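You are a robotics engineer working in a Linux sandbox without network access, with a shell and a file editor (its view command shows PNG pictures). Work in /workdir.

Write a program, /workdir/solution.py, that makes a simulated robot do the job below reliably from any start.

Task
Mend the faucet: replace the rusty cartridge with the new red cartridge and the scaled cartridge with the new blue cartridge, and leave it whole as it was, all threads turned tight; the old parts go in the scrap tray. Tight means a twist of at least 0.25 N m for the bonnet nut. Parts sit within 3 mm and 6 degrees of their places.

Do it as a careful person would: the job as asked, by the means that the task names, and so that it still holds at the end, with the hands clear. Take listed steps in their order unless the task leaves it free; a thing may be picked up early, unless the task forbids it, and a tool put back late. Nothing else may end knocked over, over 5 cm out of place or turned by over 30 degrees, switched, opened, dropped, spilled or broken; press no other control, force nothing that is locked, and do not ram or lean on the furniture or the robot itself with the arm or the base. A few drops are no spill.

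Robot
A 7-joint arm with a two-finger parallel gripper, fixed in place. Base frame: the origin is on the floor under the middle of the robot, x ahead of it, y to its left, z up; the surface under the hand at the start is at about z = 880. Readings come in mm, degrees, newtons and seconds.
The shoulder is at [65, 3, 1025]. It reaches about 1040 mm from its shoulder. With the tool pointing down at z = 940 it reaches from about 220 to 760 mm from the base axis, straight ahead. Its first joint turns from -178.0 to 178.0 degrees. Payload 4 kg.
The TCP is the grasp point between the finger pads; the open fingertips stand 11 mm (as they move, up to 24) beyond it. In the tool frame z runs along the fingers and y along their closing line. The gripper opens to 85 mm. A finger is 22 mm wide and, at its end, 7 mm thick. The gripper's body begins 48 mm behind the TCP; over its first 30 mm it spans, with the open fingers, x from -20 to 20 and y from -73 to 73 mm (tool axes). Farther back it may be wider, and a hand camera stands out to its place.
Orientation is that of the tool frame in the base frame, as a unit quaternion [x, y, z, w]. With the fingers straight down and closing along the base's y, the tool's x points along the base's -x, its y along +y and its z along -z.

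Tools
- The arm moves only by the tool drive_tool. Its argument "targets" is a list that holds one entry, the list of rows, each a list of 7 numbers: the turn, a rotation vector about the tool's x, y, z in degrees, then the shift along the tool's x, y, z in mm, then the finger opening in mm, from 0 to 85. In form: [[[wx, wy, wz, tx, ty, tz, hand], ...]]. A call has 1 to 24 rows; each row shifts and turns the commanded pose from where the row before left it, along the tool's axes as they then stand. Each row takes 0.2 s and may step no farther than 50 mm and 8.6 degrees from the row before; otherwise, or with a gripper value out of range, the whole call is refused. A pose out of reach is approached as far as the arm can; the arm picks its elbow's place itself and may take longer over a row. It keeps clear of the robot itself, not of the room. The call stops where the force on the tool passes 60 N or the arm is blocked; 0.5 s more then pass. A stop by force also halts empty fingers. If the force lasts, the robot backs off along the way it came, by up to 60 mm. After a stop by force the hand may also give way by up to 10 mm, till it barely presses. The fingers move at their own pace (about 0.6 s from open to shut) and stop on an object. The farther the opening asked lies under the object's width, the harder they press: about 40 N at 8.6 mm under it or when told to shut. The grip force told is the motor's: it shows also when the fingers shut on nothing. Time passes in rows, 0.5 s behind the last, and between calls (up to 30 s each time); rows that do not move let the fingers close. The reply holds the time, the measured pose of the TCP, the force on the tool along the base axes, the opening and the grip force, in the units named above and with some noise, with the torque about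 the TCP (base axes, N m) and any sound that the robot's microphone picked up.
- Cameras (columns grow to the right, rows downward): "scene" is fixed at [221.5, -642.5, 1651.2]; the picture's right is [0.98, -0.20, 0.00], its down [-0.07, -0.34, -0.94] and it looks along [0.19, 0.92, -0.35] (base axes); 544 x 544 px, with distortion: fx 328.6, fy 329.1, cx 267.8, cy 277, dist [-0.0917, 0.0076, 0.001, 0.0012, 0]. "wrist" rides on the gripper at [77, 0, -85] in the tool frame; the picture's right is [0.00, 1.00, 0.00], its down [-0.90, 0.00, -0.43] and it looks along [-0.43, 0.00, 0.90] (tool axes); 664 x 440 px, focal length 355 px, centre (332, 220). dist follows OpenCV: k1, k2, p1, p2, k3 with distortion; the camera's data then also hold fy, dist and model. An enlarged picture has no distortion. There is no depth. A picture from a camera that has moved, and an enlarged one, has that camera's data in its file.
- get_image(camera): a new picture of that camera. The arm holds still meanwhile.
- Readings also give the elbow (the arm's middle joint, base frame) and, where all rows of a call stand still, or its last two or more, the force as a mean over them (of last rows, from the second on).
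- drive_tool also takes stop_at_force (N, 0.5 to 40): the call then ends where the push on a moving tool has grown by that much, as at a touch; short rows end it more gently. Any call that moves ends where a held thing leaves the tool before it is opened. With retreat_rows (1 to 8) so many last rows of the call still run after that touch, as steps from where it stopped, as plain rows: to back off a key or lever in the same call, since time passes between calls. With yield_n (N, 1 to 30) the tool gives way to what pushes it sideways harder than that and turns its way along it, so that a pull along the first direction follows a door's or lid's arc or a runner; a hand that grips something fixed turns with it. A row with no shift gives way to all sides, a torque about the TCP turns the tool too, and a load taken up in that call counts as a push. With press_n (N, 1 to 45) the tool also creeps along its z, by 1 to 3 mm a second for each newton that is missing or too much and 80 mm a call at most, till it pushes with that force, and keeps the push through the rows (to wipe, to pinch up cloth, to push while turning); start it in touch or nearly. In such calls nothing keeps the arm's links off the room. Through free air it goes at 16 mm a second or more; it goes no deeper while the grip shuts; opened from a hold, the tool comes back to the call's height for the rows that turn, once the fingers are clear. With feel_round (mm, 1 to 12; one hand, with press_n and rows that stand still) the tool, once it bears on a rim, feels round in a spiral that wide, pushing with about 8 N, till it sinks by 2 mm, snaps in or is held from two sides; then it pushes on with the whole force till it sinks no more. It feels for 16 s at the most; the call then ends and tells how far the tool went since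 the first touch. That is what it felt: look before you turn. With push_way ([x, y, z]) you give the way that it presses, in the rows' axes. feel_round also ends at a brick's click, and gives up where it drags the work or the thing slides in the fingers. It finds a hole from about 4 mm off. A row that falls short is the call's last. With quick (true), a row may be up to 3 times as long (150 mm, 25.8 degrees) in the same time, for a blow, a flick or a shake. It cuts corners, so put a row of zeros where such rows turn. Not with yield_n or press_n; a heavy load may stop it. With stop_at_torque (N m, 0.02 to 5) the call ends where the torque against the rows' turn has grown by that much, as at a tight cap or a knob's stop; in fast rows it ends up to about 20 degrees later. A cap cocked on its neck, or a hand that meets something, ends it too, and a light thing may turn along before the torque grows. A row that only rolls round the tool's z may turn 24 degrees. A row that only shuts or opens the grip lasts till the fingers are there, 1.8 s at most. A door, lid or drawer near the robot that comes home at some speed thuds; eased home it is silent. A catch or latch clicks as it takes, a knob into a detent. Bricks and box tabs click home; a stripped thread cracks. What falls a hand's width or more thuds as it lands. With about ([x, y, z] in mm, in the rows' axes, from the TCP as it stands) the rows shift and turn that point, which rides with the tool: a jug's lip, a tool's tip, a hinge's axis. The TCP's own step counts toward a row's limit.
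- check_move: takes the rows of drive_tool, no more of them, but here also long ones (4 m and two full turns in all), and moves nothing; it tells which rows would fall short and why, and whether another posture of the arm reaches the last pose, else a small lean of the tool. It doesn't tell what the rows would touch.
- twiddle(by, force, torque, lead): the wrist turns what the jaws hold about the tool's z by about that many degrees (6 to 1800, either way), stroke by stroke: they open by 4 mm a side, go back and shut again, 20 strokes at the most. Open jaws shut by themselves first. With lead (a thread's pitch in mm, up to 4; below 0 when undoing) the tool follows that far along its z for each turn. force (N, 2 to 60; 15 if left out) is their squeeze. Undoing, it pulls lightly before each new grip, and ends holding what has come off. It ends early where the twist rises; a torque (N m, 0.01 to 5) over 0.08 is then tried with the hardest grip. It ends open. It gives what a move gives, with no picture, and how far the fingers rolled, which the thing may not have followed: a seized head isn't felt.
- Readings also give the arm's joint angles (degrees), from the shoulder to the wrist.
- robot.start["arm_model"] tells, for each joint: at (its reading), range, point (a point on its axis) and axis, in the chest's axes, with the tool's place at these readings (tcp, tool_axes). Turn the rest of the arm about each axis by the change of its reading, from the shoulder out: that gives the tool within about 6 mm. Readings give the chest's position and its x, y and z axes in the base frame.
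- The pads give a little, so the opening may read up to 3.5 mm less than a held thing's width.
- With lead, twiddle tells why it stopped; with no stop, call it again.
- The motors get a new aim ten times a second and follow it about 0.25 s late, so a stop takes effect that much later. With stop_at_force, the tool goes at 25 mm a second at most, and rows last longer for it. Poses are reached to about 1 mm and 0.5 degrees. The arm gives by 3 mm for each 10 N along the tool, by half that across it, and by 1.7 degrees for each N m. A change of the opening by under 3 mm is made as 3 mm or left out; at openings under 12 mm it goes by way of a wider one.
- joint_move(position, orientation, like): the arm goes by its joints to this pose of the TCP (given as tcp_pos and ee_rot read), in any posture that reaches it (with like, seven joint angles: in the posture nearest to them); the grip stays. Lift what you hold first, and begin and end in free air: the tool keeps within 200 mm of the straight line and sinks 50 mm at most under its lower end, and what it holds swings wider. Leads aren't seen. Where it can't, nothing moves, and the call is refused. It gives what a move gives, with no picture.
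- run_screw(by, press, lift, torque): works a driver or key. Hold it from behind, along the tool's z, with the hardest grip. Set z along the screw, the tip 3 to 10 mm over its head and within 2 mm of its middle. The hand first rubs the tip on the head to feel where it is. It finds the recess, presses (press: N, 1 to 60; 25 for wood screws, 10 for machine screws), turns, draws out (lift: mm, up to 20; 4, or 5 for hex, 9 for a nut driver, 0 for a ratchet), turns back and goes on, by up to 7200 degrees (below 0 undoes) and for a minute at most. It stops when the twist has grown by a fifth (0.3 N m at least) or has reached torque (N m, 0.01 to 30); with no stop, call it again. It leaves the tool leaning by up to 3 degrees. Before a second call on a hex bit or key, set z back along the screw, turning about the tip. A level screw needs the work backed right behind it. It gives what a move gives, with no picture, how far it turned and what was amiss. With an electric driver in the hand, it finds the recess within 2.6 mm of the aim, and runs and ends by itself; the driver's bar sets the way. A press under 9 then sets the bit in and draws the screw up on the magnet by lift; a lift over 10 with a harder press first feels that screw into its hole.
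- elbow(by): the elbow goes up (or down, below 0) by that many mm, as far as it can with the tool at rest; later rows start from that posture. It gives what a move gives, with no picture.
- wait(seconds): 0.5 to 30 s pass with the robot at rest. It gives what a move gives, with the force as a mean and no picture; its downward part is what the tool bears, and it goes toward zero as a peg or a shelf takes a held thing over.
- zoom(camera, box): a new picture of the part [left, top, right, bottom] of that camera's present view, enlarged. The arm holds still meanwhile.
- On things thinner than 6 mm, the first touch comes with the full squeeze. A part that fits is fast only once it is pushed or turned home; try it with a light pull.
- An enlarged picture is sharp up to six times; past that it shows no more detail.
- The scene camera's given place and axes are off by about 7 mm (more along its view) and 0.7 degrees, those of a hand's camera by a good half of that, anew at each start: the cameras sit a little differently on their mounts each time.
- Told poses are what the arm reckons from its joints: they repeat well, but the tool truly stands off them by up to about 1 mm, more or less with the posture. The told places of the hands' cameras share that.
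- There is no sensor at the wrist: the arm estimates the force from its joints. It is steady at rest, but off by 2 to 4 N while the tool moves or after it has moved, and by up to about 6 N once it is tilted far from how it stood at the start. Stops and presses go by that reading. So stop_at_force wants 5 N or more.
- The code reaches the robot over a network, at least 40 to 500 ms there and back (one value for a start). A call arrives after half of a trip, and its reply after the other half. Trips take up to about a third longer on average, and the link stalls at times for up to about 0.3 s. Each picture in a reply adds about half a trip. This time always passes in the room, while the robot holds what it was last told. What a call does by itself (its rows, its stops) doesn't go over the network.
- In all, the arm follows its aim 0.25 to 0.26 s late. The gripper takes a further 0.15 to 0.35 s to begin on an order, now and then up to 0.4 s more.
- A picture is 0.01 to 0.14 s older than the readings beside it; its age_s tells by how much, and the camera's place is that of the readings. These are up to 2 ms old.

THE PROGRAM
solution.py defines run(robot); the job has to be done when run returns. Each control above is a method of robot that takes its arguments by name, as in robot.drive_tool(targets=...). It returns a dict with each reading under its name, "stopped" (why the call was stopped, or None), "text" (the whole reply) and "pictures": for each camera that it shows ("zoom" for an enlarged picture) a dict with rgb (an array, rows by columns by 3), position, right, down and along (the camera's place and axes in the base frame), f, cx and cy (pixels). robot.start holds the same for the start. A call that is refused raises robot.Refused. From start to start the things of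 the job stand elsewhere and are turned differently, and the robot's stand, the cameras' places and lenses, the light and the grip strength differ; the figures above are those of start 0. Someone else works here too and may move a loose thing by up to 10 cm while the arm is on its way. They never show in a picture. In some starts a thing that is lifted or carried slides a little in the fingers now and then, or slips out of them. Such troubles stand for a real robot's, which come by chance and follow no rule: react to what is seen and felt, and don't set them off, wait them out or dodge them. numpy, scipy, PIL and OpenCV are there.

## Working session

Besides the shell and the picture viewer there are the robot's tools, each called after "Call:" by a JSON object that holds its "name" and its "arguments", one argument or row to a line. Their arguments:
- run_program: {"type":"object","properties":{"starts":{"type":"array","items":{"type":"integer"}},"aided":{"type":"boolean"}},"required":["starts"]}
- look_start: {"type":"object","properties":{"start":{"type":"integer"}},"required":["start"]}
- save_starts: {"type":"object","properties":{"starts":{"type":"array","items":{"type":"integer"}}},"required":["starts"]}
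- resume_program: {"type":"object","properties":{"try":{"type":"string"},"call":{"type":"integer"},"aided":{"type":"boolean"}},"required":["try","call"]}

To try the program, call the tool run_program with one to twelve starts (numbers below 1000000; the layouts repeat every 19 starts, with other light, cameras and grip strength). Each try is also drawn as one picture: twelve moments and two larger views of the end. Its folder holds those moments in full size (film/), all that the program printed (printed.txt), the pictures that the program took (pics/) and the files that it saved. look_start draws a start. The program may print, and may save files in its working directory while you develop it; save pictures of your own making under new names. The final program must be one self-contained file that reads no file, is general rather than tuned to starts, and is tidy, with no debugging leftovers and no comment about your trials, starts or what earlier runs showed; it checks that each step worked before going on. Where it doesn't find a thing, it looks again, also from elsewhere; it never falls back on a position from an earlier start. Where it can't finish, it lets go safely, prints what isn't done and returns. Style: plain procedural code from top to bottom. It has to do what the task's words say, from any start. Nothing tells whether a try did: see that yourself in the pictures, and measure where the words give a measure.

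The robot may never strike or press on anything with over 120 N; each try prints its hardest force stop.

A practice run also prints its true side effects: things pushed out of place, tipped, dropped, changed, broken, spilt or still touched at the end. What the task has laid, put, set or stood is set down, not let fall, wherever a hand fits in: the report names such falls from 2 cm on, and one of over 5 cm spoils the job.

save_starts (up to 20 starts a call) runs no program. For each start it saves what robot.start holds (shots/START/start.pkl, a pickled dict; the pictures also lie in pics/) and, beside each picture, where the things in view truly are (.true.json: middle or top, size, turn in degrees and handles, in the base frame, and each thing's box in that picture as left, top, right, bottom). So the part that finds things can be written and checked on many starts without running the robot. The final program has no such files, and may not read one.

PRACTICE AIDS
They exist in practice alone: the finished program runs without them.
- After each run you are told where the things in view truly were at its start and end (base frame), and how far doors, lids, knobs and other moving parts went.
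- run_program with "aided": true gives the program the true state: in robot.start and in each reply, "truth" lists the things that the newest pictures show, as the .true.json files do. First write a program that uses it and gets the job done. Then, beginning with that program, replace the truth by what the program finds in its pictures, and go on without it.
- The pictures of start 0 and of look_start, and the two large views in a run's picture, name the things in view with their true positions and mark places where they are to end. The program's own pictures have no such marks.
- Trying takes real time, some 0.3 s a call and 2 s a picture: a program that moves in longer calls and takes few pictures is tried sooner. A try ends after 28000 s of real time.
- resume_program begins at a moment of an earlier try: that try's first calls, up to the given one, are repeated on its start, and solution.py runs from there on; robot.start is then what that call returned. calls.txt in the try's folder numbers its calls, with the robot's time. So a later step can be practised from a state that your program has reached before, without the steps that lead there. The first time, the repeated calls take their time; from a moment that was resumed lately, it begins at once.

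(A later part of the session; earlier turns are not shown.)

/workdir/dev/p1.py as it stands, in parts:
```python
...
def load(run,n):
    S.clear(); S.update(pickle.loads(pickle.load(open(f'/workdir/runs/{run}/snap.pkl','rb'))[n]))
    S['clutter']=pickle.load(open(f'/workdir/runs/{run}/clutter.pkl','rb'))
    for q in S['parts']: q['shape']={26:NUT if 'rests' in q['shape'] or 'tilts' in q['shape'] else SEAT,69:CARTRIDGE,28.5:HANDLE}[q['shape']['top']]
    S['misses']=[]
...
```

```bash
cd /workdir && cmp solution.py old/solution_final_079.py && cmp solution.py runs/079_start1811/solution.py && echo same && python3 - <<'E'
import glob,json,os,cv2,numpy as np
from PIL import Image
# per try: the seated red and blue cartridge (bare), and the end picture
tiles=[]
for run in sorted(glob.glob('runs/079_start*')):
    ims={}
    for f in sorted(glob.glob(run+'/pics/*zoom*.json'),key=lambda f:int(os.path.basename(f).split('_')[0])):
        if json.load(open(f))['f']>1300:
            im=np.array(Image.open(f[:-5]+'.png').convert('RGB')); r,g,b=im.astype(int).transpose(2,0,1)
            red,blue=((r>g*1.8)&(r>60)&(g<b*1.5)).mean(),((b>r*1.4)&(b>60)).mean()
            if max(red,blue)>0.05: ims['red' if red>blue else 'blue']=im
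    end=np.array(Image.open(run+'/film.png').convert('RGB'))[600:,658:1262]
    row=[cv2.resize(ims[c][:,112:552],(130,130),interpolation=cv2.INTER_AREA) for c in('red','blue')]
    t=np.hstack([np.vstack(row),cv2.resize(end,(370,260),interpolation=cv2.INTER_AREA)]).copy()
    cv2.putText(t,run[-4:],(3,16),0,0.55,(0,255,255),2); tiles.append(t)
Image.fromarray(np.vstack([np.hstack(tiles[k:k+4]) for k in range(0,12,4)])).save('v/z.png')
E
```

```text
same
```

View /workdir/v/z.png

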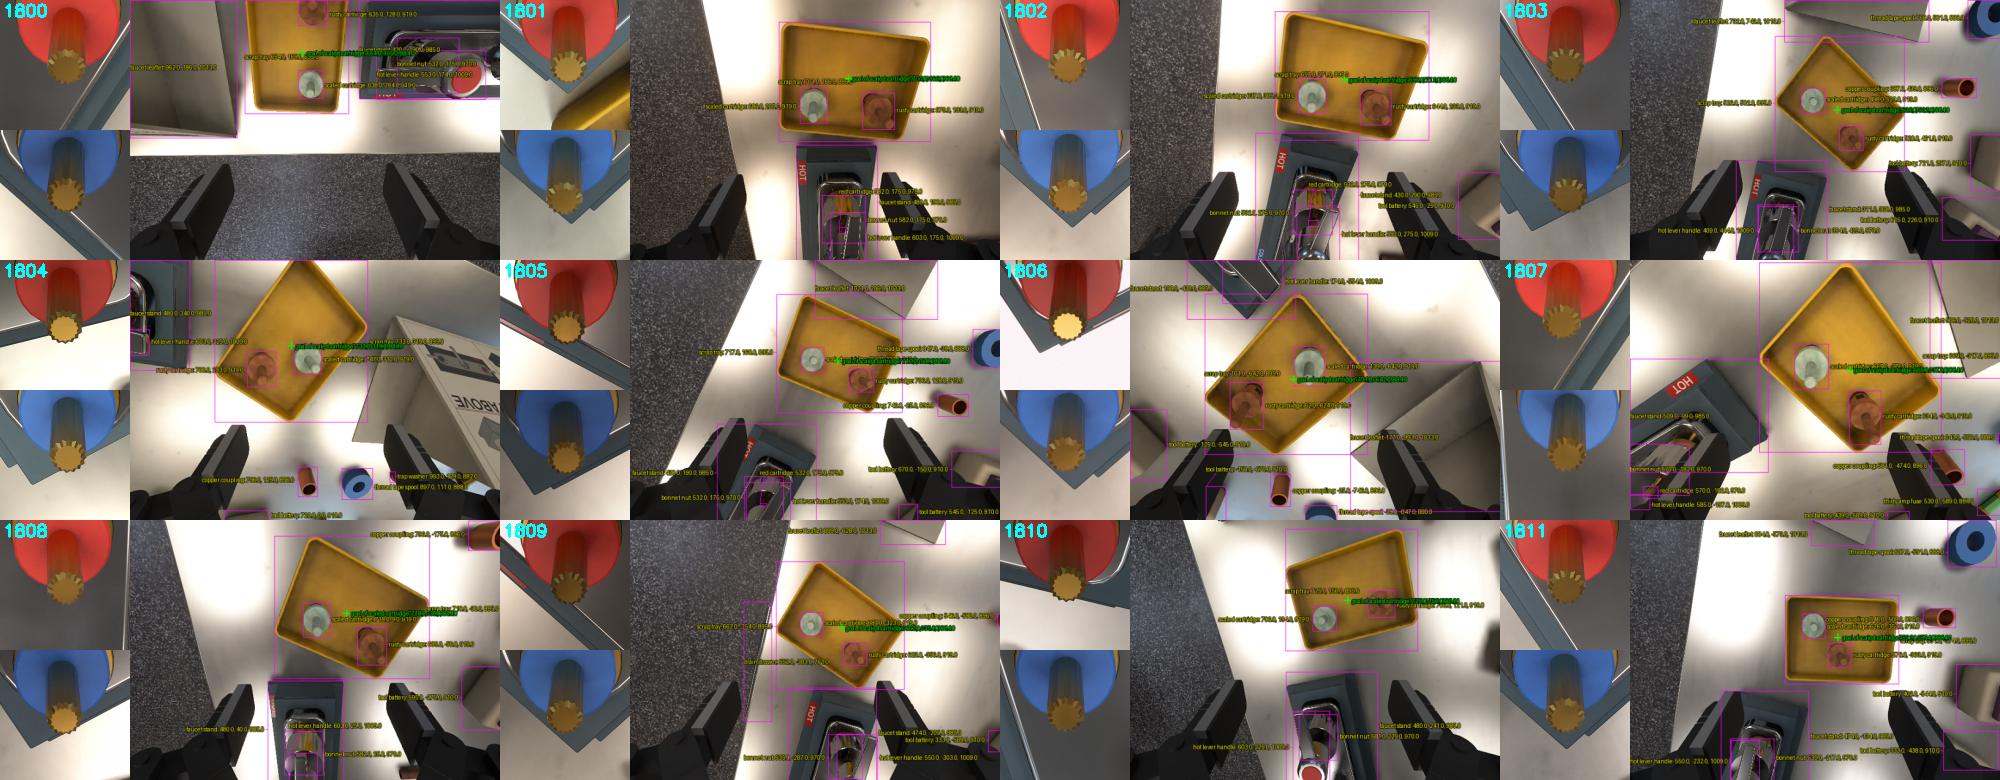

